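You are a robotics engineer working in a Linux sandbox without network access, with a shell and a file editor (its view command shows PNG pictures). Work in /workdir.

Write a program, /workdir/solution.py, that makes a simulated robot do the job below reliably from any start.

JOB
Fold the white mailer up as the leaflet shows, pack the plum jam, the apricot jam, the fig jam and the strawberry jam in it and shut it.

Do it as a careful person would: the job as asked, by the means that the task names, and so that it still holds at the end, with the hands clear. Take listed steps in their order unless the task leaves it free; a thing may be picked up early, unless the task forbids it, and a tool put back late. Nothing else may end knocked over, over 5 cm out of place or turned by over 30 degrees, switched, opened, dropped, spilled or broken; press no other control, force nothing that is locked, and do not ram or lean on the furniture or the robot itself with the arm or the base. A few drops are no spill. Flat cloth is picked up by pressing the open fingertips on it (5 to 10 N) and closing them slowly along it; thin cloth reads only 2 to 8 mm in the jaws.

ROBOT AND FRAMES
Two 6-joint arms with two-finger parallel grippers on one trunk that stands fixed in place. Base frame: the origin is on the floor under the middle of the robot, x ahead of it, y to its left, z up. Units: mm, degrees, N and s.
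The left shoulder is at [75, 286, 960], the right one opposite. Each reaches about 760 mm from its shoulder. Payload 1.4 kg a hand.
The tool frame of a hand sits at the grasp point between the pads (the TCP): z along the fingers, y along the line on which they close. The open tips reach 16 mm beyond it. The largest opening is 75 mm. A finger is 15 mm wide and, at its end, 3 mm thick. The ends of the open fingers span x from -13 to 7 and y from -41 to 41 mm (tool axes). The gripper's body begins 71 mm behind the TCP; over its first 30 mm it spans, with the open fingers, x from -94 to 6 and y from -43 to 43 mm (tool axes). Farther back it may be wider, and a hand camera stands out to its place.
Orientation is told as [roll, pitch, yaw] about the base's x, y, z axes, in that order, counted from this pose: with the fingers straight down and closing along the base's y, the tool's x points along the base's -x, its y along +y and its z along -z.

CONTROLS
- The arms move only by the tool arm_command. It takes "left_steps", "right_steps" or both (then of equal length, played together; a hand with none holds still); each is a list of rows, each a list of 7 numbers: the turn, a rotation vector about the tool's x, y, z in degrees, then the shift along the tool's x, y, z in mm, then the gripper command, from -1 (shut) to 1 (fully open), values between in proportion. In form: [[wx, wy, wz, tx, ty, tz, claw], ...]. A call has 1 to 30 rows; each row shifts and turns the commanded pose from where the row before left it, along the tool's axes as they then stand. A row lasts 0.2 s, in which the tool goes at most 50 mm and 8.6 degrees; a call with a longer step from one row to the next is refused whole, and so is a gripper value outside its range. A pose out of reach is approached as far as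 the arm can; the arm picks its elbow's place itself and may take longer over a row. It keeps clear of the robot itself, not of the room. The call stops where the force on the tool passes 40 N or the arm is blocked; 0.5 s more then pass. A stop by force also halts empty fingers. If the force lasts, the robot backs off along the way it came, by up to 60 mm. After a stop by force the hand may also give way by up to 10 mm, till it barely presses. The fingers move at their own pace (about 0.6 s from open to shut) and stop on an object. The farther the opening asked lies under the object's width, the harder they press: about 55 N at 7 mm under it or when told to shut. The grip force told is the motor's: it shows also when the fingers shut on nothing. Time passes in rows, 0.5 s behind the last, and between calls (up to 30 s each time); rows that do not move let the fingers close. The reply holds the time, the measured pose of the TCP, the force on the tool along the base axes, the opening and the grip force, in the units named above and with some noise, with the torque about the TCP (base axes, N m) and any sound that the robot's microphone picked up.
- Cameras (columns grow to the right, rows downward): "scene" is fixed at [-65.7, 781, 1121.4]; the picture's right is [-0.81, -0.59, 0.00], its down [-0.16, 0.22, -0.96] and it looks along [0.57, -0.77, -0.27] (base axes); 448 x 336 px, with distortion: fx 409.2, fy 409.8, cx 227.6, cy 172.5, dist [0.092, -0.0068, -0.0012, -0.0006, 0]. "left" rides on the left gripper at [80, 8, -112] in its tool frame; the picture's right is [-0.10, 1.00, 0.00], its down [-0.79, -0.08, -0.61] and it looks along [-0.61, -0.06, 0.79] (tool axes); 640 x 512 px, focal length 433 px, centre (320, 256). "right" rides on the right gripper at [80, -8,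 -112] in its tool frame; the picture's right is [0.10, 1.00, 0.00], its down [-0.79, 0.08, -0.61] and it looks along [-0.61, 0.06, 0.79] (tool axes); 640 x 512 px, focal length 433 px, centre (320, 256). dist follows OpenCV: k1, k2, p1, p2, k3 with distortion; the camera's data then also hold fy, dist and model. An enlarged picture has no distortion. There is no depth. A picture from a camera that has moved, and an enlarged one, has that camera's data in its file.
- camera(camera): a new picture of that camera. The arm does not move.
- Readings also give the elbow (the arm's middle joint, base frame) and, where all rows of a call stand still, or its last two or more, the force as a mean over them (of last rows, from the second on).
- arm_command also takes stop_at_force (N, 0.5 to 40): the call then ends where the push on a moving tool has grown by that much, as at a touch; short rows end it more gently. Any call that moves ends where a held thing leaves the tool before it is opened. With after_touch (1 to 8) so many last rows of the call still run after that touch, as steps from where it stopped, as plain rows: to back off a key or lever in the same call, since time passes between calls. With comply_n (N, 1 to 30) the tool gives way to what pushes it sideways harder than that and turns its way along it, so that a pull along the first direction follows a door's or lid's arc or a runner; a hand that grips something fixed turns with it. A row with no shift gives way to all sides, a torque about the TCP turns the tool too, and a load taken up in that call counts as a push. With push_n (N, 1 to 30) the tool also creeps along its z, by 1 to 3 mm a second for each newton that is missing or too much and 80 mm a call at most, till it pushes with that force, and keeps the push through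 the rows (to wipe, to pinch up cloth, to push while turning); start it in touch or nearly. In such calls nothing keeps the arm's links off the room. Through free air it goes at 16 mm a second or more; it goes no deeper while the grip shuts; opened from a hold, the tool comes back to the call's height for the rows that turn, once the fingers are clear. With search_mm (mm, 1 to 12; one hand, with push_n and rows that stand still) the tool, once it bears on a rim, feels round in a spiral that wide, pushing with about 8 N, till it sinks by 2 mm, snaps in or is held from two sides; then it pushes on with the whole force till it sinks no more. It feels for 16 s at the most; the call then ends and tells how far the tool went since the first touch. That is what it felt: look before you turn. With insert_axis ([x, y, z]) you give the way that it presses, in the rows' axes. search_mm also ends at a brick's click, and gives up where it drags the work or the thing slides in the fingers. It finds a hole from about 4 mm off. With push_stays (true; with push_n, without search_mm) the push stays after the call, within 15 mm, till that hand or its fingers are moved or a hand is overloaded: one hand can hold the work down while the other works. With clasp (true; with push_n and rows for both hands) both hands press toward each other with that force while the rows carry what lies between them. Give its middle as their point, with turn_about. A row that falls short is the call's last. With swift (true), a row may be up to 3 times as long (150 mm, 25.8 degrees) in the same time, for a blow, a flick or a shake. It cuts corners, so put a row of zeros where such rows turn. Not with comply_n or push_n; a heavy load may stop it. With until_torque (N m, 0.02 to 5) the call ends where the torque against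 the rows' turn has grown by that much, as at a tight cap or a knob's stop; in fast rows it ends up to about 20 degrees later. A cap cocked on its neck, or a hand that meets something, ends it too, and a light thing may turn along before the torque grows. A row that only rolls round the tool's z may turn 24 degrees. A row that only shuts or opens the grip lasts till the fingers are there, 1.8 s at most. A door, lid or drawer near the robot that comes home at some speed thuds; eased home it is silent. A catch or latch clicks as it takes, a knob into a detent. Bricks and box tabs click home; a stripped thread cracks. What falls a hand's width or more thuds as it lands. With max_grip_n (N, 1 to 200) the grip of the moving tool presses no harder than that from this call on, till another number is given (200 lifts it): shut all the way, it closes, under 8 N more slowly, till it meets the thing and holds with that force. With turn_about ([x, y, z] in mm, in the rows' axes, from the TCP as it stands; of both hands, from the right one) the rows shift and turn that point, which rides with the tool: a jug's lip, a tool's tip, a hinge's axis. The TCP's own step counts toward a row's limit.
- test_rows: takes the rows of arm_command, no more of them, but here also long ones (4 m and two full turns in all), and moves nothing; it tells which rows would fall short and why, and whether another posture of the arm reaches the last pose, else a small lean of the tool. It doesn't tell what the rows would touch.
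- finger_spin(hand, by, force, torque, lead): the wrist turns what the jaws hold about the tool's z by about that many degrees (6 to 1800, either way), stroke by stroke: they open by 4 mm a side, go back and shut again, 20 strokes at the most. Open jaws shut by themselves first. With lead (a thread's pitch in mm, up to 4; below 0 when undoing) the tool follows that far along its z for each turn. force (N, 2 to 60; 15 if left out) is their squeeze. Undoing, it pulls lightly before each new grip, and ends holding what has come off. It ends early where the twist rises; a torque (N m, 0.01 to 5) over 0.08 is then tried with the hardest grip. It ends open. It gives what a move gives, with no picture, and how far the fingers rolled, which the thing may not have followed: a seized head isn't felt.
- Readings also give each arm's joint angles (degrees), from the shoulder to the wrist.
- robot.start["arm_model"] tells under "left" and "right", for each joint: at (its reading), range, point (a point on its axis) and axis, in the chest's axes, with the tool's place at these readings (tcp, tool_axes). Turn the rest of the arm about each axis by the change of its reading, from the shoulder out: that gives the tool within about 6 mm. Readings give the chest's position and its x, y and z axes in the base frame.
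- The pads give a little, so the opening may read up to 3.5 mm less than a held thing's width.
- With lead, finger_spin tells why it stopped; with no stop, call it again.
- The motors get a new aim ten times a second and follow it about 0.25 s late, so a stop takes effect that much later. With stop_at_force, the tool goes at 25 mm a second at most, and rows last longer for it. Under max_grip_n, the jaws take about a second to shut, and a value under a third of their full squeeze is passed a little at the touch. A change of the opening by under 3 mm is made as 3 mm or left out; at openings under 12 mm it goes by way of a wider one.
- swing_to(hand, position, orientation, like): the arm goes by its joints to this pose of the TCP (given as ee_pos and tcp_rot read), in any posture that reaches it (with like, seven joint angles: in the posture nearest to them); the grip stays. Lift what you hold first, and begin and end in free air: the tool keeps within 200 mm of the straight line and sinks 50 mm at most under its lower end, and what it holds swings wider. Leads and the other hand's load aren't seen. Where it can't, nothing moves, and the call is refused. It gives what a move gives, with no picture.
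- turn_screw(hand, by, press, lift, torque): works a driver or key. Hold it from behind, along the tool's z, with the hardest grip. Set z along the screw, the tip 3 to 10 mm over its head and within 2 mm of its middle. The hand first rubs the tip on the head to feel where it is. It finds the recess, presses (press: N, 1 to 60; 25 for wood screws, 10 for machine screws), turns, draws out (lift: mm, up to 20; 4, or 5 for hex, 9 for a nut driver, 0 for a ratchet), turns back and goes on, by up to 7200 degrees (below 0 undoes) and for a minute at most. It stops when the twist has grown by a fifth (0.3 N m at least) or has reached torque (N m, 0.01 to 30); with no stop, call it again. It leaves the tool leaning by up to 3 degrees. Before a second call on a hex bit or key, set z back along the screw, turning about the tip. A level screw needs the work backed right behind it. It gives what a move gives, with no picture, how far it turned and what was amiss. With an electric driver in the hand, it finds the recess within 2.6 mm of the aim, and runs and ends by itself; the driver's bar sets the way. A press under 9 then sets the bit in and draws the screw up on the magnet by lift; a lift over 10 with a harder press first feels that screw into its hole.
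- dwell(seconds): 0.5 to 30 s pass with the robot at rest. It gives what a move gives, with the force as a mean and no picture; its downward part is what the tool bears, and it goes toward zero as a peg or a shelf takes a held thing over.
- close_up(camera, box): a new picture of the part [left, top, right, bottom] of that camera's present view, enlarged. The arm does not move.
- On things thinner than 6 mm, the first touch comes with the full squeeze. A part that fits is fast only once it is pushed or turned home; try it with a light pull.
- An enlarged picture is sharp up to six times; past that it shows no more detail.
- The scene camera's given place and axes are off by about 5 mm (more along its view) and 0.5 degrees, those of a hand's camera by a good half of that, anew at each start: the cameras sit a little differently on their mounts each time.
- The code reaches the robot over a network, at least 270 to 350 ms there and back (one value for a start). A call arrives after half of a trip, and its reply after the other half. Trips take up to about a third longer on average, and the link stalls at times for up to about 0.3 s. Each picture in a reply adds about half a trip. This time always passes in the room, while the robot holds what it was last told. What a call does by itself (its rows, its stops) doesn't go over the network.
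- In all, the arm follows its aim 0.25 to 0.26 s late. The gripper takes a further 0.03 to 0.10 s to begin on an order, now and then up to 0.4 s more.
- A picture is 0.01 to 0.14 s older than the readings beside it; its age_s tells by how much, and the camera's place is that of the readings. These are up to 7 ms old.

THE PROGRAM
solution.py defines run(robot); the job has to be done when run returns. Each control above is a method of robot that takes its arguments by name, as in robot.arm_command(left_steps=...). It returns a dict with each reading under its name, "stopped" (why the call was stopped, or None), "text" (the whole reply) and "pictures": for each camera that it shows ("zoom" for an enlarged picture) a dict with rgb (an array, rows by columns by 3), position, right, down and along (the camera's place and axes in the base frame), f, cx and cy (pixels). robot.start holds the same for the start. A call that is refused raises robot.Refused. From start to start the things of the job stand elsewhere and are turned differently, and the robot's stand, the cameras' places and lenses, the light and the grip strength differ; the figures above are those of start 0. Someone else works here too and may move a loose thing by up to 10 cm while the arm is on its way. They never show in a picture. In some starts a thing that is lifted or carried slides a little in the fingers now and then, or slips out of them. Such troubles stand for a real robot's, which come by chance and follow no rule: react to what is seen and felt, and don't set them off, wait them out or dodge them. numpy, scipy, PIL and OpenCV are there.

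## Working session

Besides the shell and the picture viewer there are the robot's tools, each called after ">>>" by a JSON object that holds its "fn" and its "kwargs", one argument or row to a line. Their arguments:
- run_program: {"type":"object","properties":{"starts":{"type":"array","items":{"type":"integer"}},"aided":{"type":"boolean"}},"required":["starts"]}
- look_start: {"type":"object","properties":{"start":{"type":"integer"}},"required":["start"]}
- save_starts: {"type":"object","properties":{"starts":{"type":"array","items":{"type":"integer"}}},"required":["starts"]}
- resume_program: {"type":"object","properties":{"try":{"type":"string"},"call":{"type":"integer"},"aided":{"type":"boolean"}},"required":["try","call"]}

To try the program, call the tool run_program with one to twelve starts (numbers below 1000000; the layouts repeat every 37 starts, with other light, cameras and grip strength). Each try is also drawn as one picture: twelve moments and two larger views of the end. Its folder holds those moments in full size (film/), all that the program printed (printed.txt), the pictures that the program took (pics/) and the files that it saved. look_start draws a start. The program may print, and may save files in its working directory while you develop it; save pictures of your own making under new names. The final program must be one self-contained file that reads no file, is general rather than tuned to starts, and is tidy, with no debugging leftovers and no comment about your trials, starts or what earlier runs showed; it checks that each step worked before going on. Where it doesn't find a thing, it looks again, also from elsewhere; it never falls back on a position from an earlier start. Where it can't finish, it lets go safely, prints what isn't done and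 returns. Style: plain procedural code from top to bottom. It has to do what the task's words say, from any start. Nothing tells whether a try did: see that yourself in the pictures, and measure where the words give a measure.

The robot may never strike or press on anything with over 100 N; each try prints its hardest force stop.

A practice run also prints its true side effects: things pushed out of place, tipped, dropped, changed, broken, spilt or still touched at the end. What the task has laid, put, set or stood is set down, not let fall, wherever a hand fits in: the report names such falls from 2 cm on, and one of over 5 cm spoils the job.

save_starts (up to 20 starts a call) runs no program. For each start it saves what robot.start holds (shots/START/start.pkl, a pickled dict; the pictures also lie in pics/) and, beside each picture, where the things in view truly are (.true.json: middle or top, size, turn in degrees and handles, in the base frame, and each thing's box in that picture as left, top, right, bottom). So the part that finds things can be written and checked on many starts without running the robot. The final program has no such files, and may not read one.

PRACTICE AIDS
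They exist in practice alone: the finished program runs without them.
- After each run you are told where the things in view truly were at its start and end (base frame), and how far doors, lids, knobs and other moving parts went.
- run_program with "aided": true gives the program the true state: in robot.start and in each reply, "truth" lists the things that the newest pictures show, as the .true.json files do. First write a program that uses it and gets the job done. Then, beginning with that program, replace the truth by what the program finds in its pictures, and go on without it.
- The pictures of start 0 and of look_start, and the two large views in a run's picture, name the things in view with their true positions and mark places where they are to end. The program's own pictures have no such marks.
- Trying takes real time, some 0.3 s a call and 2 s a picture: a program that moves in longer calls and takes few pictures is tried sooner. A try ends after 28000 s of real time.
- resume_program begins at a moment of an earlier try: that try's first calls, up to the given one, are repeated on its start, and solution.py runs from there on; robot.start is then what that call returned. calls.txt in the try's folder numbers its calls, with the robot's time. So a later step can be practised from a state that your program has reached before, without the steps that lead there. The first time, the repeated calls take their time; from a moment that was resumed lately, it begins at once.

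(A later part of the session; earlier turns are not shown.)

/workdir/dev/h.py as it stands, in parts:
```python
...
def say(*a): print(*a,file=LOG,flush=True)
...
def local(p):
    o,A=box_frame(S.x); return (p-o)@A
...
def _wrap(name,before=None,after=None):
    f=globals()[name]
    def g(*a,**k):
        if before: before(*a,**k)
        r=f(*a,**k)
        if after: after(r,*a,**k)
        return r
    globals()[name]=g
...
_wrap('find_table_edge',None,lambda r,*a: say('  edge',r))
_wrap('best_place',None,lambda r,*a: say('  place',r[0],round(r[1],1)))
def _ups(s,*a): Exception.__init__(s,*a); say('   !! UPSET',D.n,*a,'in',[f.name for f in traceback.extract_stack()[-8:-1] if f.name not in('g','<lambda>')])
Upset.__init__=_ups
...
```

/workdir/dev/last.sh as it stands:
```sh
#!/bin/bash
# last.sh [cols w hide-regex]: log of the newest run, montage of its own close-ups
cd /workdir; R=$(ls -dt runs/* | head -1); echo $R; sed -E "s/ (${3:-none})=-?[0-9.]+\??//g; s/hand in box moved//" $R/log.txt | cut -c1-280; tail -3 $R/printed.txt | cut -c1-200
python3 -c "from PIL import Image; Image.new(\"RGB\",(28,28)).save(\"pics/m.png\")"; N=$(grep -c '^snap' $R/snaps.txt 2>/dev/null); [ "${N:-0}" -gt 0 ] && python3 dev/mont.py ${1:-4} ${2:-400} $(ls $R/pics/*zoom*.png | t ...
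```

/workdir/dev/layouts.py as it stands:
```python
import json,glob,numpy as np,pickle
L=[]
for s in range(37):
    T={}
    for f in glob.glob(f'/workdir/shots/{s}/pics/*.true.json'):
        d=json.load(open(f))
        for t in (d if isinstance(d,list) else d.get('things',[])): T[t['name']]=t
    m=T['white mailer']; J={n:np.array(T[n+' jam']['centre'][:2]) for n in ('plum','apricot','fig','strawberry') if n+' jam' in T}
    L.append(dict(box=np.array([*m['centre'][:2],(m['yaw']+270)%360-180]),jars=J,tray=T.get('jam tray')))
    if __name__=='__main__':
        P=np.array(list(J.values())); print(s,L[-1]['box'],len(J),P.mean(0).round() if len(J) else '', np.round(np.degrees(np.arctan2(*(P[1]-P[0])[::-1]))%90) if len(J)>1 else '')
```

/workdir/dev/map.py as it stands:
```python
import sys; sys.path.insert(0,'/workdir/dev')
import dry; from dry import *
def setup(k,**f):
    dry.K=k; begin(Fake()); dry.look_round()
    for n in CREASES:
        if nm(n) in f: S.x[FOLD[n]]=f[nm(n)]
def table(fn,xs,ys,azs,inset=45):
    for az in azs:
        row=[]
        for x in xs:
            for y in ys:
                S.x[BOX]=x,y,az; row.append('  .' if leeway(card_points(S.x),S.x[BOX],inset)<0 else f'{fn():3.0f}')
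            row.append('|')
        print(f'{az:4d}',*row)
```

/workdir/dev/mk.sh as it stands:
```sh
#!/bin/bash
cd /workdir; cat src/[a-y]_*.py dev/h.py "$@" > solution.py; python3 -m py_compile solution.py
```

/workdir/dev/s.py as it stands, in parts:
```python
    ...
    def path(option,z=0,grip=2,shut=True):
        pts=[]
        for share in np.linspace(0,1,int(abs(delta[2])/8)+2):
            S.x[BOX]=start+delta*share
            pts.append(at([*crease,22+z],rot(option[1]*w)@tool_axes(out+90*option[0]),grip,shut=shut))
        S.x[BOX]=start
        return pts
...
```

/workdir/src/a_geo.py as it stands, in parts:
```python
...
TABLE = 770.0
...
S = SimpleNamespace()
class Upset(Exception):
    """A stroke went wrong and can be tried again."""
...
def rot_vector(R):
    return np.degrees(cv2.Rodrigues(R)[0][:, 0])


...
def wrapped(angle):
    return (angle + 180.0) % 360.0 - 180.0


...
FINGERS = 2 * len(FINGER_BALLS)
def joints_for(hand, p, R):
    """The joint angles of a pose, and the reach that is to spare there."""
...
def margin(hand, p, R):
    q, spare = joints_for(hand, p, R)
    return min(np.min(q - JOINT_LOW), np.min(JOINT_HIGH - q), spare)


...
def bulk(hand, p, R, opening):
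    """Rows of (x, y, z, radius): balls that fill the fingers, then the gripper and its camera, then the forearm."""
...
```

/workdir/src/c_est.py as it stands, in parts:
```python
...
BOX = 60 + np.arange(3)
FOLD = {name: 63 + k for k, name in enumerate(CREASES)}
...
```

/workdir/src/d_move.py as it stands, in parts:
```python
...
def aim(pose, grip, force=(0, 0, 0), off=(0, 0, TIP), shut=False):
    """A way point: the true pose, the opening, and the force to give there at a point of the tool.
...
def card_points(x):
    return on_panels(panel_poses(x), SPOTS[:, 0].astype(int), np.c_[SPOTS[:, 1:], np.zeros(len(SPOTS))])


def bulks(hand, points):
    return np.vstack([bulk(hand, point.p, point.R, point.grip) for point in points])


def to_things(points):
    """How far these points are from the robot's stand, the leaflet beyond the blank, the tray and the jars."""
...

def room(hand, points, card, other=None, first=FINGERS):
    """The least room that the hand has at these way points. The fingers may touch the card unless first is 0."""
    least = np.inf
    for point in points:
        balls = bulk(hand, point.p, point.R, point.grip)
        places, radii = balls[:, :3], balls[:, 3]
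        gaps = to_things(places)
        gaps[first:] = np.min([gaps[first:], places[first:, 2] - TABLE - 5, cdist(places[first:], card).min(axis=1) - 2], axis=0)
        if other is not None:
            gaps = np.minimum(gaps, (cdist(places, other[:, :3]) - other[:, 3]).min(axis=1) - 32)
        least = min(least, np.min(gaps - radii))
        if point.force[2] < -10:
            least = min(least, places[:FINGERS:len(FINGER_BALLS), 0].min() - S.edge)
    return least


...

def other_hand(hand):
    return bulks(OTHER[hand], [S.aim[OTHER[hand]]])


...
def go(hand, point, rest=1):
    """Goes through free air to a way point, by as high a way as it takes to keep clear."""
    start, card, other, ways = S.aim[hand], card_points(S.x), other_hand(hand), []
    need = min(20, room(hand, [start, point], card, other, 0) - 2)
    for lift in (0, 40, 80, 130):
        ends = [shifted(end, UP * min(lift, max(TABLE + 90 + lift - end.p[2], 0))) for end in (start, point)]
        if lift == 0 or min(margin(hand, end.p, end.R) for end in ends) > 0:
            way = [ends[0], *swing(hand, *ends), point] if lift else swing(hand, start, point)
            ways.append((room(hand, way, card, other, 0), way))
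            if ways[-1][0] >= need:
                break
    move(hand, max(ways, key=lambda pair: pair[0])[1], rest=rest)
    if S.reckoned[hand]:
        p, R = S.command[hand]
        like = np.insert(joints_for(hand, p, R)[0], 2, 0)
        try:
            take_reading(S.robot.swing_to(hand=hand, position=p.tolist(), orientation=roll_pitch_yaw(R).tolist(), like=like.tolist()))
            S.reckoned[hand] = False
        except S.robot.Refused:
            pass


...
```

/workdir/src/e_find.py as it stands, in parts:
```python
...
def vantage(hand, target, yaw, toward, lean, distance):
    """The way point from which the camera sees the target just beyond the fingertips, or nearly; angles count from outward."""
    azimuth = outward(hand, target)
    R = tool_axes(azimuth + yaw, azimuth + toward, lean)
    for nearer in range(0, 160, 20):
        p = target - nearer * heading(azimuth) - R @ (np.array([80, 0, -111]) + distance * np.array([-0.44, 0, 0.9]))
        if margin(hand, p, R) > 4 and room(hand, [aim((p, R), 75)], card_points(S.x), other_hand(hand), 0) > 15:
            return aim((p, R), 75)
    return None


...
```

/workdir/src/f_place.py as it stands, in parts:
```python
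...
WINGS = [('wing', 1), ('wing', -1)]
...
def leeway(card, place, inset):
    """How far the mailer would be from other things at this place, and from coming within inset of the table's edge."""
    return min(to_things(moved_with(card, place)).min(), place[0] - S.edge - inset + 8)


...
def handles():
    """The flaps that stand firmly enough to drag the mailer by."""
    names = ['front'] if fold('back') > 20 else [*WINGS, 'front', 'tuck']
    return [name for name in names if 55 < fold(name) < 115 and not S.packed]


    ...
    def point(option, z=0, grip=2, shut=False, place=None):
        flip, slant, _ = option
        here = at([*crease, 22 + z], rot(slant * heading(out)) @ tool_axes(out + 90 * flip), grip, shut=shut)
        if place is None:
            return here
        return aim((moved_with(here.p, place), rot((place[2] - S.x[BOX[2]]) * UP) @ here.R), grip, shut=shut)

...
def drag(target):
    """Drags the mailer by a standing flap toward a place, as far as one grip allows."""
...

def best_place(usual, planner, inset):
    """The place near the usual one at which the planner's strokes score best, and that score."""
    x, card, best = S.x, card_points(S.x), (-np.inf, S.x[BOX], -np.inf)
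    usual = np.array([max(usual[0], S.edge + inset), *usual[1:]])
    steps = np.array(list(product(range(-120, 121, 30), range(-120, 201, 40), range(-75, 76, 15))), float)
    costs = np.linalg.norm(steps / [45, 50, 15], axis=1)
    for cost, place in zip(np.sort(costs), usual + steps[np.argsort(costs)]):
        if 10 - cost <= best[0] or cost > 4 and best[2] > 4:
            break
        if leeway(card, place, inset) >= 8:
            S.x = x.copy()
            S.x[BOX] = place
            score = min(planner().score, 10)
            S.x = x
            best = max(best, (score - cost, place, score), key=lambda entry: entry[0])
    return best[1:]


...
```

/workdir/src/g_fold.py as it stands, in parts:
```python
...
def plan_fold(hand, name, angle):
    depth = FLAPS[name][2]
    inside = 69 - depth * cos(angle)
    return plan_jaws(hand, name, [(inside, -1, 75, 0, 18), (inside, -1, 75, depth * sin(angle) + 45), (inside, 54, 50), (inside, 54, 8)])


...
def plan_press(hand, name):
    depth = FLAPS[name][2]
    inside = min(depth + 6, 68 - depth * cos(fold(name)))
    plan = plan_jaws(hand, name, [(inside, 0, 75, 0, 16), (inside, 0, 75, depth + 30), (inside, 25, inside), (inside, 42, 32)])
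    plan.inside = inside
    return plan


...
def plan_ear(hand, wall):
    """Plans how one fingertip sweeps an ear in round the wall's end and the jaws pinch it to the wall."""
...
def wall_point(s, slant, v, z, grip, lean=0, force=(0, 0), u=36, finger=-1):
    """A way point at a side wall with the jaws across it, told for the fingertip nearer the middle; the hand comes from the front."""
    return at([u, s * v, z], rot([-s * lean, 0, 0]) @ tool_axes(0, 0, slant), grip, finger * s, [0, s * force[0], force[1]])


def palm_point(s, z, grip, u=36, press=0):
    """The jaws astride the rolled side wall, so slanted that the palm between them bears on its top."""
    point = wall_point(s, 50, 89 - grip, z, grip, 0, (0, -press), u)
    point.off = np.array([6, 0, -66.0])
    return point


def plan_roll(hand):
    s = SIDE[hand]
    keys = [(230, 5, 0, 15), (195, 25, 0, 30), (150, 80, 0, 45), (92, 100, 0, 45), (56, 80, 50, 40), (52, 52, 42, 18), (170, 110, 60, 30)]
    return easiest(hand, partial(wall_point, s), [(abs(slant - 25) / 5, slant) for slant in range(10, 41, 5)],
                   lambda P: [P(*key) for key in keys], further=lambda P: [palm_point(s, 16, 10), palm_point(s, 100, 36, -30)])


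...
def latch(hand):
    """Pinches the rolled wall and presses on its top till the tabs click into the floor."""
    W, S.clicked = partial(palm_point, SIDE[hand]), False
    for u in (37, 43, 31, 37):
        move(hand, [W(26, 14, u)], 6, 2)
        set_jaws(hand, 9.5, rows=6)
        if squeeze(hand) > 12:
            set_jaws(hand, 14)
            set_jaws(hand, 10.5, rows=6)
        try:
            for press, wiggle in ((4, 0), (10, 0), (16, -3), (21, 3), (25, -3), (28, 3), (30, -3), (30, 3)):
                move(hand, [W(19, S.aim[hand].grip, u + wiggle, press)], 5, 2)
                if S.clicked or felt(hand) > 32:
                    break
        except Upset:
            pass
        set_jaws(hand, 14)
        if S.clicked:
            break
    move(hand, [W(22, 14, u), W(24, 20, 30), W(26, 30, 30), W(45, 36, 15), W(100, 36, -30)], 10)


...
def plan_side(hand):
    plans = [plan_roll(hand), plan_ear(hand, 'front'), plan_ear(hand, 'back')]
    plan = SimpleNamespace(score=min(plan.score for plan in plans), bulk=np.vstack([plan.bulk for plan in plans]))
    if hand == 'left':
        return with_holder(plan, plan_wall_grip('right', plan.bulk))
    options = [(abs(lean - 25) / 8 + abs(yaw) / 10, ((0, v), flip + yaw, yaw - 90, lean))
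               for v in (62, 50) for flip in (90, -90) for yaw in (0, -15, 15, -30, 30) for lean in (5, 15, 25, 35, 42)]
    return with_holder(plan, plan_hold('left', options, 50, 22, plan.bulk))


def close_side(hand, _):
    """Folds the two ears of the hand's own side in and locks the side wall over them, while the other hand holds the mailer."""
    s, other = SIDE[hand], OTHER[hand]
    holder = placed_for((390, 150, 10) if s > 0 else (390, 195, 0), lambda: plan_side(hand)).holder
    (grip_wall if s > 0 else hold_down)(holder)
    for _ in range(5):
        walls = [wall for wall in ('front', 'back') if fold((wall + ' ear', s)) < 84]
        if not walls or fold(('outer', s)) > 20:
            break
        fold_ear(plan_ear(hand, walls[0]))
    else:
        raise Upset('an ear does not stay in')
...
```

```bash
cd /workdir && grep -E "easiest|option" runs/072_start35/log.txt | head -24 | tr '\n' ';' | cut -c1-1200; echo; python3 - <<'E'
import sys; sys.path.insert(0,'/workdir/dev')
from map import *
setup(27,wL=90,wR=90,tuck=79,front=85,back=84,lid=-74,feL=-42,feR=-42,beL=-39,beR=-39,iL=20,iR=20)
print(S.tray[0],rot_vector(S.tray[1]))
A=((360,385),(180,200,220,240,260,280),range(-45,16,15),20)
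print('roll'); table(lambda: plan_roll('right').score,*A)
print('fe'); table(lambda: plan_ear('right','front').score,*A)
print('be'); table(lambda: plan_ear('right','back').score,*A)
S.x[BOX]=360,220,-15
for p in (plan_roll('right'),plan_ear('right','front'),plan_ear('right','back')): print(p.score,p.option,(to_things(p.bulk[:,:3])-p.bulk[:,3]).reshape(-1,len(bulks('right',[S.aim['right']]))).min(1))
for a in (palm_point(-1,16,10),palm_point(-1,100,36,-30),wall_point(-1,25,56,80,50,40),wall_point(-1,25,52,52,42,18),wall_point(-1,25,77,24,14)): print(joints_for('right',a.p,a.R))
setup(4,wL=78); S.x[BOX]=375,195,20; S.tray=None; S.jars=[]
for n in ('lift','fold','press'):
  for w in WINGS:
    S.x[FOLD[w]]={'lift':0,'fold':25,'press':78}[n]
    p={'lift':plan_lift,'fold':lambda h,w: plan_fold(h,w,25),'press':plan_press}[n]('left',w); print(n,w,round(p.score,1),p.option)
E
```

```text
   easiest (-1, -25) margin 24 room 23;wL option (-1, -25);   easiest (-1, -30) margin 29 room 4;wL option (-1, -30);   easiest (-1, -15) margin 22 room 95;   easiest (-1, -25) margin 27 room 34;wL option (-1, -25);   easiest (1, 25) margin 15 room 23;wR option (1, 25);   easiest (1, 25) margin 25 room -1;wR option (1, 25);   easiest (1, 20) margin 26 room -1;wR option (1, 20);   easiest (-1, -15) margin 24 room 95;   easiest (-1, 0) margin 34 room 37;iL option (-1, 0);   easiest (1, 5) margin 16 room 28;iR option (1, 5);   easiest (-1, -15) margin 27 room 82;   easiest (-1, 0) margin 17 room 9;tuck option (-1, 0);   easiest (-1, 0) margin 26 room 16;tuck option (-1, 0);

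[458.  -61.2 770. ] [  0.    0.  -21.4]
roll
 -45 -25 -25 -25 -25 -25 -25 | -25 -25 -25 -25 -25 -25 |
 -30 -25 -25 -25 -25 -25 -25 |   . -25 -25 -25 -25 -25 |
 -15   .  14  11 -25 -25 -25 |   .   .   8 -25 -25 -25 |
   0   .   .   .  -3   3   6 |   .   .   . -11  -4 -10 |
  15   .   .   . -10  -3   4 |   .   .   .  -3  -0   6 |
fe
 -45 -20 -20 -20 -20 -20 -25 | -12 -12 -12 -12 -12 -12 |
 -30  -8  -8  -8  -8  -8  -8 |   .   8   8   8   8   8 |
 -15   .  10  10  10  10  10 |   .   .  14  14  14  14 |
   0   .   .   .  14  14  14 |   .   .   .  14  14  14 |
  15   .   .   .  14  14  14 |   .   .   .  12  12  13 |
be
 -45  14  14  14  14  14  14 |   0   7  11  14  14  14 |
 -30  -5  -2   2  14  14  14 |   . -11   1  10  14  14 |
 -15   .  -1   1  10   9  10 |   .   .   1   1   1  -0 |
   0   .   .   . -13 -17 -10 |   .   .   . -21 -25 -25 |
  15   .   .   . -25 -25 -25 |   .   .   . -25 -25 -25 |
10.704044282682247 25 [30.8 35.4 51.4 68.9 50.9 53.1 56.3 57.2 17. ]
9.961212975311394 (-1, 0, 10, 40) [ 7.8  9.7 52.5 90.3 95.4 93.5 75.3]
0.7905684802753594 (-1, -15, 0, 36) [12.2  1.2  6.9 30.7 44.1 51.  35.5]
(array([ 65.8,  60.2,  62.4,  46.6, 139.1,  75.9]), np.float64(45.78799364916762))
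(array([ 73.4,  62.5,  38.4,  77.3, 140. ,  87.6]), np.float64(11.861512108242323))
(array([ 53.3,  33.1, 108.5,  -6.7, 100.2,  73.2]), np.float64(166.63804332729114))
(array([ 56.1,  45.5,  78.6,  30.9, 108. ,  71.1]), np.float64(80.43499950372393))
(array([ 57.7,  64.1,  45.2,  62.8, 113.8,  71.1]), np.float64(19.338981846880415))
lift ('wing', 1) 9.8 (-1, -25)
lift ('wing', -1) 9.0 (1, 30)
fold ('wing', 1) 9.8 (-1, -25)
fold ('wing', -1) 10.7 (1, 20)
press ('wing', 1) 9.8 (-1, -25)
press ('wing', -1) 6.7 (1, 15)
```

```bash
cd /workdir && python3 - <<'E'
p='src/d_move.py'; s=open(p).read()
i=s.index("def room("); j=s.index("def other_hand")
s=s[:i]+'''def room(hand, point, card, other=None, first=FINGERS):
    """The room that the hand has at a way point. The fingers may touch the card unless first is 0.

    Where the hand presses down, how far that is from the table's edge counts as room too.
    """
    balls = bulk(hand, point.p, point.R, point.grip)
    places, gaps = balls[:, :3], to_things(balls[:, :3])
    gaps[first:] = np.min([gaps[first:], places[first:, 2] - TABLE - 2, cdist(places[first:], card).min(axis=1)], axis=0)
    if other is not None:
        gaps = np.minimum(gaps, (cdist(places, other[:, :3]) - other[:, 3]).min(axis=1) - 32)
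    pressing = [point.p[0] + point.R[0] @ [point.off[0], s * point.grip / 2, point.off[2]] - S.edge for s in (1, -1) if point.force[2] < -10]
    return min([np.min(gaps - balls[:, 3]), *pressing])


def easiest(hand, point, options, keys, other=None, further=lambda P: []):
    """Plans a stroke: of the (cost, option) pairs it takes the one whose key way points are best reached and have room.

    point(option, ...) makes the stroke's way points; keys and further list some, given that function with the option
    filled in. At the further ones the card will have moved. A score of 14 is the best; under 0 the stroke may well fail.
    """
    card, best = card_points(S.x), (-15.0, 0, options[0][1])
    for cost, option in sorted(options, key=lambda pair: pair[0]):
        if 14 - cost <= best[0]:
            break
        P, reach, tight = partial(point, option), 14, 0
        checks = [(key, card) for key in keys(P)] + [(key, [[0, 0, 0]]) for key in further(P)]
        for key, _ in checks:
            spare = margin(hand, key.p, key.R)
            reach = min(reach, spare - 3 * max(4 - spare, 0))
            if reach - cost <= best[0]:
                break
        for key, obstacle in checks:
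            if reach + tight - cost <= best[0]:
                break
            tight = min(tight, room(hand, key, obstacle, other) - 8)
        if reach + tight - cost > best[0]:
            best = (reach + tight - cost, cost, option)
    P = partial(point, best[2])
    return SimpleNamespace(hand=hand, score=best[0] + 0.6 * best[1], option=best[2], point=P, bulk=bulks(hand, keys(P) + further(P)))


'''+s[j:]
s=s.replace("need = min(20, room(hand, [start, point], card, other, 0) - 2)","need = min(20, *(room(hand, end, card, other, 0) - 2 for end in (start, point)))")
s=s.replace("ways.append((room(hand, way, card, other, 0), way))","ways.append((min(room(hand, step, card, other, 0) for step in way), way))")
open(p,'w').write(s)
p='src/e_find.py'; s=open(p).read()
s=s.replace("room(hand, [aim((p, R), 75)],","room(hand, aim((p, R), 75),")
open(p,'w').write(s)
p='src/f_place.py'; s=open(p).read()
i=s.index("def best_place")
s=s[:i]+'''def better_place(usual, planner, inset):
    """A place near the usual one at which the planner's strokes score well, or None if the present one will do."""
    x, card = S.x, card_points(S.x)
    usual = np.array([max(usual[0], S.edge + inset), *usual[1:]])

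    def remoteness(place):
        return np.linalg.norm(np.array([*(place - usual)[:2], wrapped(place[2] - usual[2])]) / [45, 55, 18])

    def merit(place):
        S.x = x.copy()
        S.x[BOX] = place
        score = min(planner().score, 11)
        S.x = x
        return score - remoteness(place)

    best, target = merit(x[BOX]) + 2.5 + min(leeway(card, x[BOX], inset), 0), None
    for steps in (product(range(-120, 121, 30), range(-120, 161, 40), range(-60, 61, 15)), product((-15, 0, 15), (-20, 0, 20), (-7, 0, 7))):
        for place in sorted((usual if target is None else target) + np.array(list(steps)), key=remoteness):
            if 11 - remoteness(place) > best and remoteness(place) < max(6 - best / 2, 3) and leeway(card, place, inset) >= 7:
                best, target = max((best, target), (merit(place), place), key=lambda pair: pair[0])
    return target


def placed_for(usual, planner, inset=45):
    """The planner's plan, after the mailer has been dragged to a better place for it if need be."""
    for _ in range(4):
        target = better_place(usual, planner, inset) if handles() else None
        if target is None:
            break
        drag(target)
    plan = planner()
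    if plan.score <= -15:
        raise Upset('a stroke cannot be reached')
    return plan


'''
open(p,'w').write(s)
p='src/g_fold.py'; s=open(p).read()
s=s.replace("further=lambda P: [palm_point(s, 16, 10), palm_point(s, 100, 36, -30)])","further=lambda P: [palm_point(s, 18, 10, press=25), palm_point(s, 90, 36, 0)])")
s=s.replace("W(45, 36, 15), W(100, 36, -30)]","W(45, 36, 20), W(90, 36, 0)]")
s=s.replace('''    plans = [plan_roll(hand), plan_ear(hand, 'front'), plan_ear(hand, 'back')]
''','''    plans = [plan_roll(hand)]
    for wall in ('back', 'front'):
        if plans[-1].score <= -15:
            return plans[-1]
        plans.append(plan_ear(hand, wall))
''')
s=s.replace("lambda: plan_side(hand)).holder","lambda: plan_side(hand), 30).holder")
open(p,'w').write(s)
p='dev/h.py'; s=open(p).read()
s=s.replace("_wrap('best_place',None,lambda r,*a: say('  place',r[0],round(r[1],1)))\n","")
open(p,'w').write(s)
E
dev/mk.sh; (timeout 560 python3 dev/dry.py 27 5 9 7 11 31 34 0 1 2 3 4 6 8 10 12 13 14 15 > /tmp/d1.txt 2>&1 &) ; timeout 560 python3 dev/dry.py 16 17 18 19 20 21 22 23 24 25 26 28 29 30 32 33 35 36 > /tmp/d2.txt 2>&1; cat /tmp/d1.txt /tmp/d2.txt | cut -c1-300
```

```text
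Stopped because the right side wall is not locked. Not done: folding the mailer up, packing the jars, shutting the lid.
27 e336 f781 t420 cpu17 >381,205,69 >405,240,30 RECOVER
Stopped because the right side wall is not locked. Not done: folding the mailer up, packing the jars, shutting the lid.
5 e286 f766 t758 cpu12 >365,235,5 >350,195,57 >385,240,8 >360,185,62 >390,200,22 >375,255,0 RECOVER
9 e286 f787 t988 cpu11 >380,195,12 >350,195,12 >350,195,57 >385,200,8 >360,185,62 >390,180,22 >375,195,-7 >390,150,10 >400,100,52 lid:11
Stopped because the right side wall is not locked. Not done: folding the mailer up, packing the jars, shutting the lid.
7 e236 f687 t776 cpu14 >350,235,4 >350,195,57 >370,220,-7 >360,205,55 >330,200,7 >345,255,-7 RECOVER
11 e286 f743 t988 cpu11 >350,215,12 >350,195,57 >370,220,15 >370,220,0 >360,185,62 >375,200,15 >375,195,-8 >390,150,10 >400,120,52 lid:11
31 e336 f781 t930 cpu10 >381,255,-3 >381,185,62 >390,200,22 >390,195,0 >441,100,52 lid:8
34 e286 f731 t965 cpu11 >350,195,12 >350,195,57 >385,200,8 >360,185,62 >390,160,22 >375,215,0 >400,100,52 lid:11
0 e236 f681 t984 cpu12 >380,195,12 >350,195,12 >350,195,57 >370,200,8 >360,185,62 >390,160,22 >390,195,0 >400,100,52 lid:11
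1 e186 f631 t968 cpu9 >350,195,57 >325,200,8 >360,185,62 >375,180,22 >390,195,0 >400,100,52 lid:11
2 e286 f768 t968 cpu10 >350,195,12 >350,195,57 >385,200,8 >360,185,62 >390,160,22 >390,195,0 >400,100,52 lid:11
3 e286 f769 t931 cpu9 >380,195,12 >360,185,62 >390,160,22 >390,195,0 >400,100,52 lid:11
4 e336 f781 t986 cpu13 >381,195,12 >381,255,-3 >381,135,57 >385,200,8 >381,185,62 >390,160,22 >390,195,0 >441,100,52 lid:8
6 e286 f758 t993 cpu12 fold_flfront:4 >380,195,12 >350,195,12 >350,195,57 >385,200,8 >360,185,62 >390,160,22 >390,195,0 >400,100,52 lid:11
Stopped because a flap of the blank could not be raised. Not done: folding the mailer up, packing the jars, shutting the lid.
8 e336 f791 t51 cpu1 lift_flwL:4 RECOVER
10 e236 f720 t969 cpu11 >350,195,12 >350,195,57 >385,200,8 >360,185,62 >390,160,22 >390,195,0 >400,100,52 lid:11
12 e186 f645 t980 cpu10 >350,195,20 >350,195,57 >340,200,8 >360,185,62 >390,160,22 >390,195,0 >400,100,52 lid:11
Stopped because a flap of the blank could not be raised. Not done: folding the mailer up, packing the jars, shutting the lid.
16 e336 f781 t26 cpu1 RECOVER
17 e336 f781 t984 cpu11 >381,255,-3 >381,135,57 >385,200,8 >381,185,62 >390,180,22 >390,215,0 [fold_ear r thing] >390,150,10 >441,100,52 lid:8
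18 e186 f631 t956 cpu9 >350,195,57 >325,200,8 >360,185,62 >375,180,22 >390,195,0 >400,100,52 lid:11
19 e236 f681 t936 cpu9 >380,195,12 >360,185,62 >390,160,22 >390,195,0 [fold_ear r thing] >400,100,52 lid:11
20 e336 f781 t974 cpu11 >381,255,-3 >381,135,57 >385,200,8 >381,185,62 >390,160,22 >390,195,0 >441,100,52 lid:8
21 e336 f781 t973 cpu10 >381,195,12 >381,195,12 >385,200,8 >381,185,62 >390,160,22 >390,215,0 [fold_ear r thing] >390,150,10 >441,100,52 lid:8
22 e336 f781 t985 cpu11 >381,195,12 >381,255,-3 >381,135,57 >385,200,8 >381,185,62 >390,160,22 >390,195,0 >441,100,52 lid:8
23 e286 f731 t968 cpu11 >350,195,12 >350,195,57 >385,200,8 >360,185,62 >390,160,22 >390,195,0 >400,100,52 lid:11
24 e236 f681 t953 cpu10 >350,195,57 >370,200,8 >360,185,62 >390,160,22 >390,195,0 >400,100,52 lid:11
25 e236 f695 t950 cpu10 >350,195,57 >385,200,8 >360,185,62 >390,160,22 >390,195,0 >400,100,52 lid:11
26 e236 f681 t984 cpu14 >380,195,12 >350,115,57 >385,200,8 >360,185,62 >390,160,22 >390,195,0 >400,100,52 lid:11
28 e336 f781 t971 cpu11 >381,255,-3 >381,135,57 >385,200,8 >381,185,62 >390,160,22 >390,195,0 >441,100,52 lid:8
29 e286 f731 t953 cpu9 >350,195,57 >385,200,8 >360,185,62 >390,160,22 >390,195,0 >400,100,52 lid:11
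30 e336 f797 t946 cpu11 >381,195,12 >381,255,-3 >381,185,62 >390,160,22 >390,195,0 >441,100,52 lid:8
Stopped because a flap of the blank could not be raised. Not done: folding the mailer up, packing the jars, shutting the lid.
32 e336 f781 t26 cpu1 RECOVER
33 e286 f773 t979 cpu11 >380,195,12 >350,195,12 >350,195,57 >385,200,8 >360,185,62 >390,160,22 >390,195,0 >400,100,52 lid:11
35 e286 f731 t965 cpu11 >350,195,12 >350,195,57 >385,200,8 >360,185,62 >390,160,22 >390,195,0 >400,100,52 lid:11
36 e286 f747 t957 cpu11 >350,195,57 >385,200,8 >360,185,62 >390,160,22 >390,195,0 >400,100,52 lid:11
```

```bash
cd /workdir && tail -3 /tmp/d1.txt | cut -c1-200; grep -l -i "slide\|push" dev/e?.py dev/x.py dev/s_old.py; V=1 python3 dev/dry.py 5 | grep -v click | tail -22 | cut -c1-200;  python3 - <<'E'
import sys; sys.path.insert(0,'/workdir/dev')
from map import *
setup(4,wL=92,wR=78); S.x[BOX]=375,195,20; S.tray=None; S.jars=[]
p=plan_press('left',('wing',-1)); print(p.score,p.option,p.inside); card=card_points(S.x)
for k in [(58,0,75,0,16),(58,25,58),(58,42,32)]:
    a=p.point(*k); b=bulks('left',[a])[16:]; d=cdist(b[:,:3],card); i=(d.min(1)-b[:,3]).argmin(); print(k,(d.min(1)-b[:,3]).min(),i,local(card[d[i].argmin()]),(b[:,2]-b[:,3]).min()-770)
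E
```

```text
13 e336 f781 t941 cpu12 >381,195,12 >385,200,8 >381,185,62 >390,160,22 >390,195,0 >441,100,52 lid:8
14 e186 f654 t976 cpu11 >350,195,12 >350,195,57 >355,200,8 >360,185,62 >390,160,22 >390,195,0 >400,100,52 lid:11
15 e236 f752 t966 cpu11 >350,195,12 >350,195,57 >385,200,8 >360,185,62 >390,160,22 >390,195,0 >400,100,52 lid:11
== 143 t540 roll_over r 14 25 [375. 255.   0.]
   !! UPSET 148 a way point is out of reach in ['roll_over', 'move', 'drive']
== 148 t557 recover [375. 255.   0.]
== 154 t582 close_side right 1 [375. 255.   0.]
== 154 t582 hold_down l 14 [(0, 62), 90, -90, 25] [375. 255.   0.]
== 157 t594 roll_over r 14 25 [375. 255.   0.]
   !! UPSET 163 a way point is out of reach in ['roll_over', 'move', 'drive']
== 163 t615 recover [375. 255.   0.]
== 169 t641 close_side right 2 [375. 255.   0.]
== 169 t641 hold_down l 14 [(0, 62), 90, -90, 25] [375. 255.   0.]
== 172 t653 roll_over r 14 25 [375. 255.   0.]
   !! UPSET 178 a way point is out of reach in ['roll_over', 'move', 'drive']
== 178 t674 recover [375. 255.   0.]
== 184 t700 close_side right 3 [375. 255.   0.]
== 184 t700 hold_down l 14 [(0, 62), 90, -90, 25] [375. 255.   0.]
== 187 t712 roll_over r 14 25 [375. 255.   0.]
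   !! UPSET 193 a way point is out of reach in ['roll_over', 'move', 'drive']
== 193 t733 recover [375. 255.   0.]
   !! UNFINISHED 199 the right side wall is not locked
Stopped because the right side wall is not locked. Not done: folding the mailer up, packing the jars, shutting the lid.
== end 199 758.4999999999993 
5 e286 f766 t758 cpu12 >365,235,5 >350,195,57 >385,240,8 >360,185,62 >390,200,22 >375,255,0 RECOVER
5.437598522851124 (1, 35) 57.230174415640064
(58, 0, 75, 0, 16) 33.09665069832754 9 [161.8 -86.6  48.1] 45.05965250631141
(58, 25, 58) 39.7456212910961 15 [161.8  75.   49.1] 48.705874959903895
(58, 42, 32) 1.3900062258227592 15 [152.2  75.2  43.7] 35.735534348574674
```

```bash
cd /workdir && ls && wc -l src/*.py dev/*.py && cat dev/mk.sh dev/l.sh
```

```text
__pycache__
dev
pics
runs
shots
solution.py
src
start0
summ.py
   149 src/a_geo.py
    98 src/b_card.py
   377 src/c_est.py
   256 src/d_move.py
   175 src/e_find.py
   135 src/f_place.py
   419 src/g_fold.py
   206 src/h_pack.py
    67 dev/base.py
    21 dev/bf.py
    35 dev/bf2.py
    18 dev/cal1.py
    62 dev/cal2.py
    74 dev/cal3.py
    58 dev/card.py
    22 dev/comp.py
    53 dev/dry.py
    16 dev/e1.py
    14 dev/e10.py
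    11 dev/e11.py
    23 dev/e2.py
    12 dev/e3.py
    25 dev/e4.py
    10 dev/e5.py
    20 dev/e6.py
    11 dev/e7.py
     8 dev/e8.py
    22 dev/e9.py
    13 dev/edges.py
    19 dev/ftest.py
    92 dev/h.py
     8 dev/jtest.py
    38 dev/kin.py
    16 dev/kinfit.py
    19 dev/lay.py
    11 dev/layouts.py
    14 dev/map.py
    13 dev/mont.py
     8 dev/off.py
    14 dev/rect.py
   277 dev/s.py
    63 dev/s_old.py
    16 dev/top.py
    24 dev/vfit.py
    23 dev/views.py
    40 dev/vis0.py
    23 dev/vtest.py
    28 dev/x.py
  3156 total
#!/bin/bash
cd /workdir; cat src/[a-y]_*.py dev/h.py "$@" > solution.py; python3 -m py_compile solution.py
#!/bin/bash
# l.sh regex [n]: matching lines of the newest log, short
cd /workdir; date +%H:%M; dev/last.sh 4 400 > /tmp/l.txt; head -1 /tmp/l.txt; grep -E "==|!!|UNF|rror|$1" /tmp/l.txt | grep -v "held thing" | sed -E 's/ e \[[^]]*\]//; s/ [a-zA-Z]+=-?[0-9.]+\?//g; s/\(the readings are from after the stop\); the commanded pose is now the measured one//' | cut -c1-220 | tail -${2:-60}
```

```bash
cd /workdir && cat src/a_geo.py src/b_card.py
```

```text
"""Folds a roll-end mailer from its flat blank, packs four jars of jam in it and shuts it.

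Units are mm, degrees and N. A pose is a pair (TCP position, tool axes).
"""
import re
from functools import partial
from itertools import product
from types import SimpleNamespace

import cv2
import numpy as np
from scipy.spatial.distance import cdist

TABLE = 770.0
SIDE = {'left': 1, 'right': -1}
OTHER = {'left': 'right', 'right': 'left'}
UP = np.array([0.0, 0.0, 1.0])
S = SimpleNamespace()


class Upset(Exception):
    """A stroke went wrong and can be tried again."""


class Unfinished(Exception):
    """A step of the job could not be done."""


# ---------------------------------------------------------------- geometry

def sin(angle):
    return np.sin(np.radians(angle))


def cos(angle):
    return np.cos(np.radians(angle))


def rot(vector):
    return cv2.Rodrigues(np.radians(np.asarray(vector, float)))[0]


def cross(a, b):
    return np.array([a[1] * b[2] - a[2] * b[1], a[2] * b[0] - a[0] * b[2], a[0] * b[1] - a[1] * b[0]])


def rot_vector(R):
    return np.degrees(cv2.Rodrigues(R)[0][:, 0])


def heading(azimuth):
    return np.array([cos(azimuth), sin(azimuth), 0.0])


def wrapped(angle):
    return (angle + 180.0) % 360.0 - 180.0


def tool_axes(yaw, toward=0.0, lean=0.0):
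    """The tool points down, is turned by yaw, then leans till its fingers point toward an azimuth."""
    return rot(lean * heading(toward - 90)) @ rot(yaw * UP) @ np.diag([-1.0, 1.0, -1.0])


def roll_pitch_yaw(R):
    M = R @ tool_axes(0)
    return np.degrees([np.arctan2(M[2, 1], M[2, 2]), -np.arcsin(M[2, 0]), np.arctan2(M[1, 0], M[0, 0])])


# ---------------------------------------------------------------- the arms

JOINT_LOW = np.array([-148.0, -88, 2, -88, 2, -118])
JOINT_HIGH = np.array([173.0, 118, 175, 88, 178, 118])
JOINT_STIFFNESS = np.array([300.0, 330, 260, 14, 14, 8])    # N m / rad, motor and gears together
MOTOR_GIVE = np.array([0.12, 0.12, 0.15, 3.7, 4.3, 6.3])     # degrees / N m
FRICTION_LAG = np.array([0.08, 0.18, 0.25, 0.6, 0.4, 0.25])
TIP = 16.0
FINGER_BALLS = np.array([(1, 2, 11, 5), (-4, 3, -3, 8), (-2, 5, -18, 8), (-18, 5, -18, 8), (-6, 9, -38, 12), (-30, 9, -38, 12),
                         (-8, 12, -55, 14), (-48, 12, -55, 14)], float)
BODY_BALLS = np.array([(x, y, -81, 15) for x in (-79, -56, -32, -9) for y in (-28, 0, 28)]
                      + [(x, y, -82, 11) for x in (-58, -27) for y in (-49, 49)] + [(-44, 0, z, 30) for z in (-115, -150, -185)]
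                      + [(15, 3, -133, 8), (45, 6, -126, 8), (80, 8, -112, 19)], float)
FINGERS = 2 * len(FINGER_BALLS)


def joints_for(hand, p, R):
    """The joint angles of a pose, and the reach that is to spare there."""
    s = SIDE[hand]
    z = R[:, 2]
    wrist = p - 166.3 * z - 44.0 * R[:, 0] - [60, 300 * s, 960]
    azimuth = np.arctan2(wrist[1], wrist[0])
    out = heading(np.degrees(azimuth))
    pitch = np.arctan2(-z[2], z @ out)
    swing = np.arcsin(np.clip(z @ cross(UP, out), -1, 1))
    back = -(out * np.sin(pitch) + UP * np.cos(pitch))
    roll = np.arctan2(cross(back, R[:, 0]) @ z, back @ R[:, 0])
    r, h = wrist @ out - 20 - 74 * np.cos(pitch), wrist[2] + 74 * np.sin(pitch)
    upper, fore = 264.0, 252.24
    d = np.clip(np.hypot(r, h), 30, upper + fore - 1e-6)
    shoulder = np.arctan2(r, h) - np.arccos((upper ** 2 + d ** 2 - fore ** 2) / (2 * upper * d))
    elbow = np.pi - np.arccos((upper ** 2 + fore ** 2 - d ** 2) / (2 * upper * fore)) + np.arctan2(60, 245)
    q = [-s * azimuth, shoulder, elbow, pitch - shoulder - elbow + np.pi / 2, np.pi / 2 + s * swing, -s * roll]
    return np.degrees(q), upper + fore - np.hypot(r, h)


def margin(hand, p, R):
    q, spare = joints_for(hand, p, R)
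    return min(np.min(q - JOINT_LOW), np.min(JOINT_HIGH - q), spare)


def chain(hand, q):
    """The pose at these joint angles, with each joint's axis and a point on it."""
    s = SIDE[hand]
    offsets = ([60, 300 * s, 960], [20, 0, 0], [0, 0, 264], [245, 0, 60], [74, 0, 0], [0, 0, 0])
    own_axes = ([0, 0, -s], [0, 1, 0], [0, 1, 0], [0, 1, 0], [0, 0, s], [-s, 0, 0])
    p, A, points, axes = np.zeros(3), np.eye(3), [], []
    for offset, axis, angle in zip(offsets, np.array(own_axes, float), q - [0, 0, 90, 0, 90, 0]):
        p = p + A @ offset
        points.append(p)
        axes.append(A @ axis)
        A = A @ rot(axis * angle)
    R = A @ [[0, 0, 1], [0, 1, 0], [-1, 0, 0]]
    return p + R @ [44, 0, 166.3], R, np.array(points), np.array(axes)


def torques(points, axes, at, force):
    """The joint torques in N m that a force at a point gives."""
    return np.sum(axes * np.cross(at - points, force), axis=1) / 1000


def gravity(hand, q):
    p, R, points, axes = chain(hand, q)
    masses = ((1.0, points[2], 1), (0.8, points[3], 2), (0.4, points[4], 3), (0.7, p + R @ [-44, 0, -100], 5))
    return sum(torques(points, axes, at, -9.81 * m * UP) * (np.arange(6) <= last) for m, at, last in masses)


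def bulk(hand, p, R, opening):
    """Rows of (x, y, z, radius): balls that fill the fingers, then the gripper and its camera, then the forearm."""
    finger = FINGER_BALLS + [0, opening / 2, 0, 0]
    own = np.r_[finger, finger * [1, -1, 1, 1], BODY_BALLS * [1, SIDE[hand], 1, 1]]
    elbow, wrist, knuckle = chain(hand, joints_for(hand, p, R)[0])[2][2:5]
    arm = np.r_[np.linspace(knuckle, wrist, 3), np.linspace(wrist, elbow, 7)[1:]]
    return np.r_[np.c_[p + own[:, :3] @ R.T, own[:, 3]], np.c_[arm, np.full(len(arm), 35.0)]]


def outward(hand, point):
    """The azimuth from the arm's foot to a point."""
    return np.degrees(np.arctan2(point[1] - 300 * SIDE[hand], point[0] - 60))


# ---------------------------------------------------------------- the mailer
# Its own frame: u runs from the front wall to the lid, v to the left, z up, from the middle of the floor.

CARD = 2.8


def mirrored(points, su=1, sv=1):
    return [(su * u, sv * v) for u, v in points]


def symmetric(half):
    return half + mirrored(half[::-1], sv=-1)


def die_line():
    """For each panel its parent, a point on its crease, the way it lies from there, and its outline."""
    notch = [(-120 + 10.5 * cos(a), 10.5 * sin(a)) for a in (15, 45, 70, 90)]
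    corner = [(265 + 22 * sin(a), 49.5 + 22 * cos(a)) for a in (0, 22, 45, 68, 90)]
    ear = [(59, 84.8), (59, 132), (63, 136.3), (100, 136.3), (114.3, 113), (117, 84.8)]
    wing = [(122, 76.7), (123.5, 89), (131, 102), (145, 115), (169, 128.5), (203, 128.5), (222, 76.7)]
    panels = {
        'floor': (None, (0, 0), (0, 0), symmetric([(-57.5, 88.2), (57.5, 88.2)])),
        'front': ('floor', (-57.5, 0), (-1, 0), symmetric(notch + [(-120, 84.8), (-57.5, 84.8)])),
        'back': ('floor', (57.5, 0), (1, 0), symmetric([(57.5, 84.5), (120.5, 84.5)])),
        'lid': ('back', (120.5, 0), (1, 0), symmetric([(120.5, 76.7), (231, 76.7)])),
        'tuck': ('lid', (231, 0), (1, 0), symmetric([(231, 71.5)] + corner))}
    strips = (('outer', [(57.5, 88.2), (57.5, 151.3)]), ('top', [(53.8, 151.3), (53.5, 158)]),
              ('inner', [(53.5, 158), (50.5, 216), (40, 216), (38, 219), (20, 219), (18, 216)]))
    for s in (1, -1):
        parent = 'floor'
        for name, half in strips:
            panels[name, s] = (parent, (0, half[0][1] * s), (0, s), mirrored(half + mirrored(half[::-1], -1), sv=s))
            parent = (name, s)
        panels['front ear', s] = ('front', (0, 84.8 * s), (0, s), mirrored(ear, -1, s))
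        panels['back ear', s] = ('back', (0, 84.8 * s), (0, s), mirrored(ear, 1, s))
        panels['wing', s] = ('lid', (0, 76.7 * s), (0, s), mirrored(wing, 1, s))
    return panels


PANELS = die_line()
CREASES = list(PANELS)[1:]
SLOTS = [mirrored([(18, 79.5), (18, 83.5), (41, 83.5), (41, 79.5)], su, sv) for su in (1, -1) for sv in (1, -1)]


def panel_frames(folds):
    """For each panel (R, t), which take (u, v, height over the card's mid-plane) into the mailer's frame."""
    frames = {'floor': (np.eye(3), CARD / 2 * UP)}
    for name in CREASES:
        parent, at, way, _ = PANELS[name]
        R, t = frames[parent]
        Q, at = rot(np.array([way[1], -way[0], 0.0]) * folds.get(name, 0.0)), np.array([*at, 0.0])
        frames[name] = (R @ Q, t + R @ (at - Q @ at))
    return frames


def family(name):
    """The numbers of a panel and of all that hang on it."""
    return [list(PANELS).index(name)] + [k for child in CREASES if PANELS[child][0] == name for k in family(child)]


def within(outline, point):
    return cv2.pointPolygonTest(np.float32(outline), (float(point[0]), float(point[1])), False) >= 0


def edge_samples(step=5.0):
    """Rows of (panel number, u, v, outward normal, whether it is a cut edge) along every panel's outline."""
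    rows = []
    for k, (name, (_, _, _, outline)) in enumerate(PANELS.items()):
        for ring in [outline] + (SLOTS if name == 'floor' else []):
            corners = np.array(ring, float)
            for a, b in zip(corners, np.roll(corners, -1, axis=0)):
                length = np.linalg.norm(b - a)
                if length < step:
                    continue
                normal = np.array([b[1] - a[1], a[0] - b[0]]) / length
                if within(ring, (a + b) / 2 + 0.3 * normal) == (ring is outline):
                    normal = -normal
                for share in (np.arange(length // step) + 0.5) / (length // step):
                    point = a + (b - a) * share
                    joined = ring is outline and any(within(p[3], point + 0.4 * normal) for p in PANELS.values())
                    rows.append([k, *point, *normal, not joined])
    return np.array(rows)


def panel_raster():
    """The panel number at each half millimetre of the blank, from u = -130 and v = -230; 255 is air."""
    raster = np.full((920, 860), 255, np.uint8)
    for k, outline in [*enumerate(p[3] for p in PANELS.values()), *((255, slot) for slot in SLOTS)]:
        cv2.fillPoly(raster, [np.int32(np.round((np.array(outline) + [130, 230]) * 2))], k)
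    return raster


EDGES = edge_samples()
RASTER = panel_raster()
SPOTS = np.array([(RASTER[row, column], column / 2 - 130, row / 2 - 230) for row in range(0, 920, 20) for column in range(0, 860, 20)
                  if RASTER[row, column] < 255] + EDGES[::2, :3].tolist())
```

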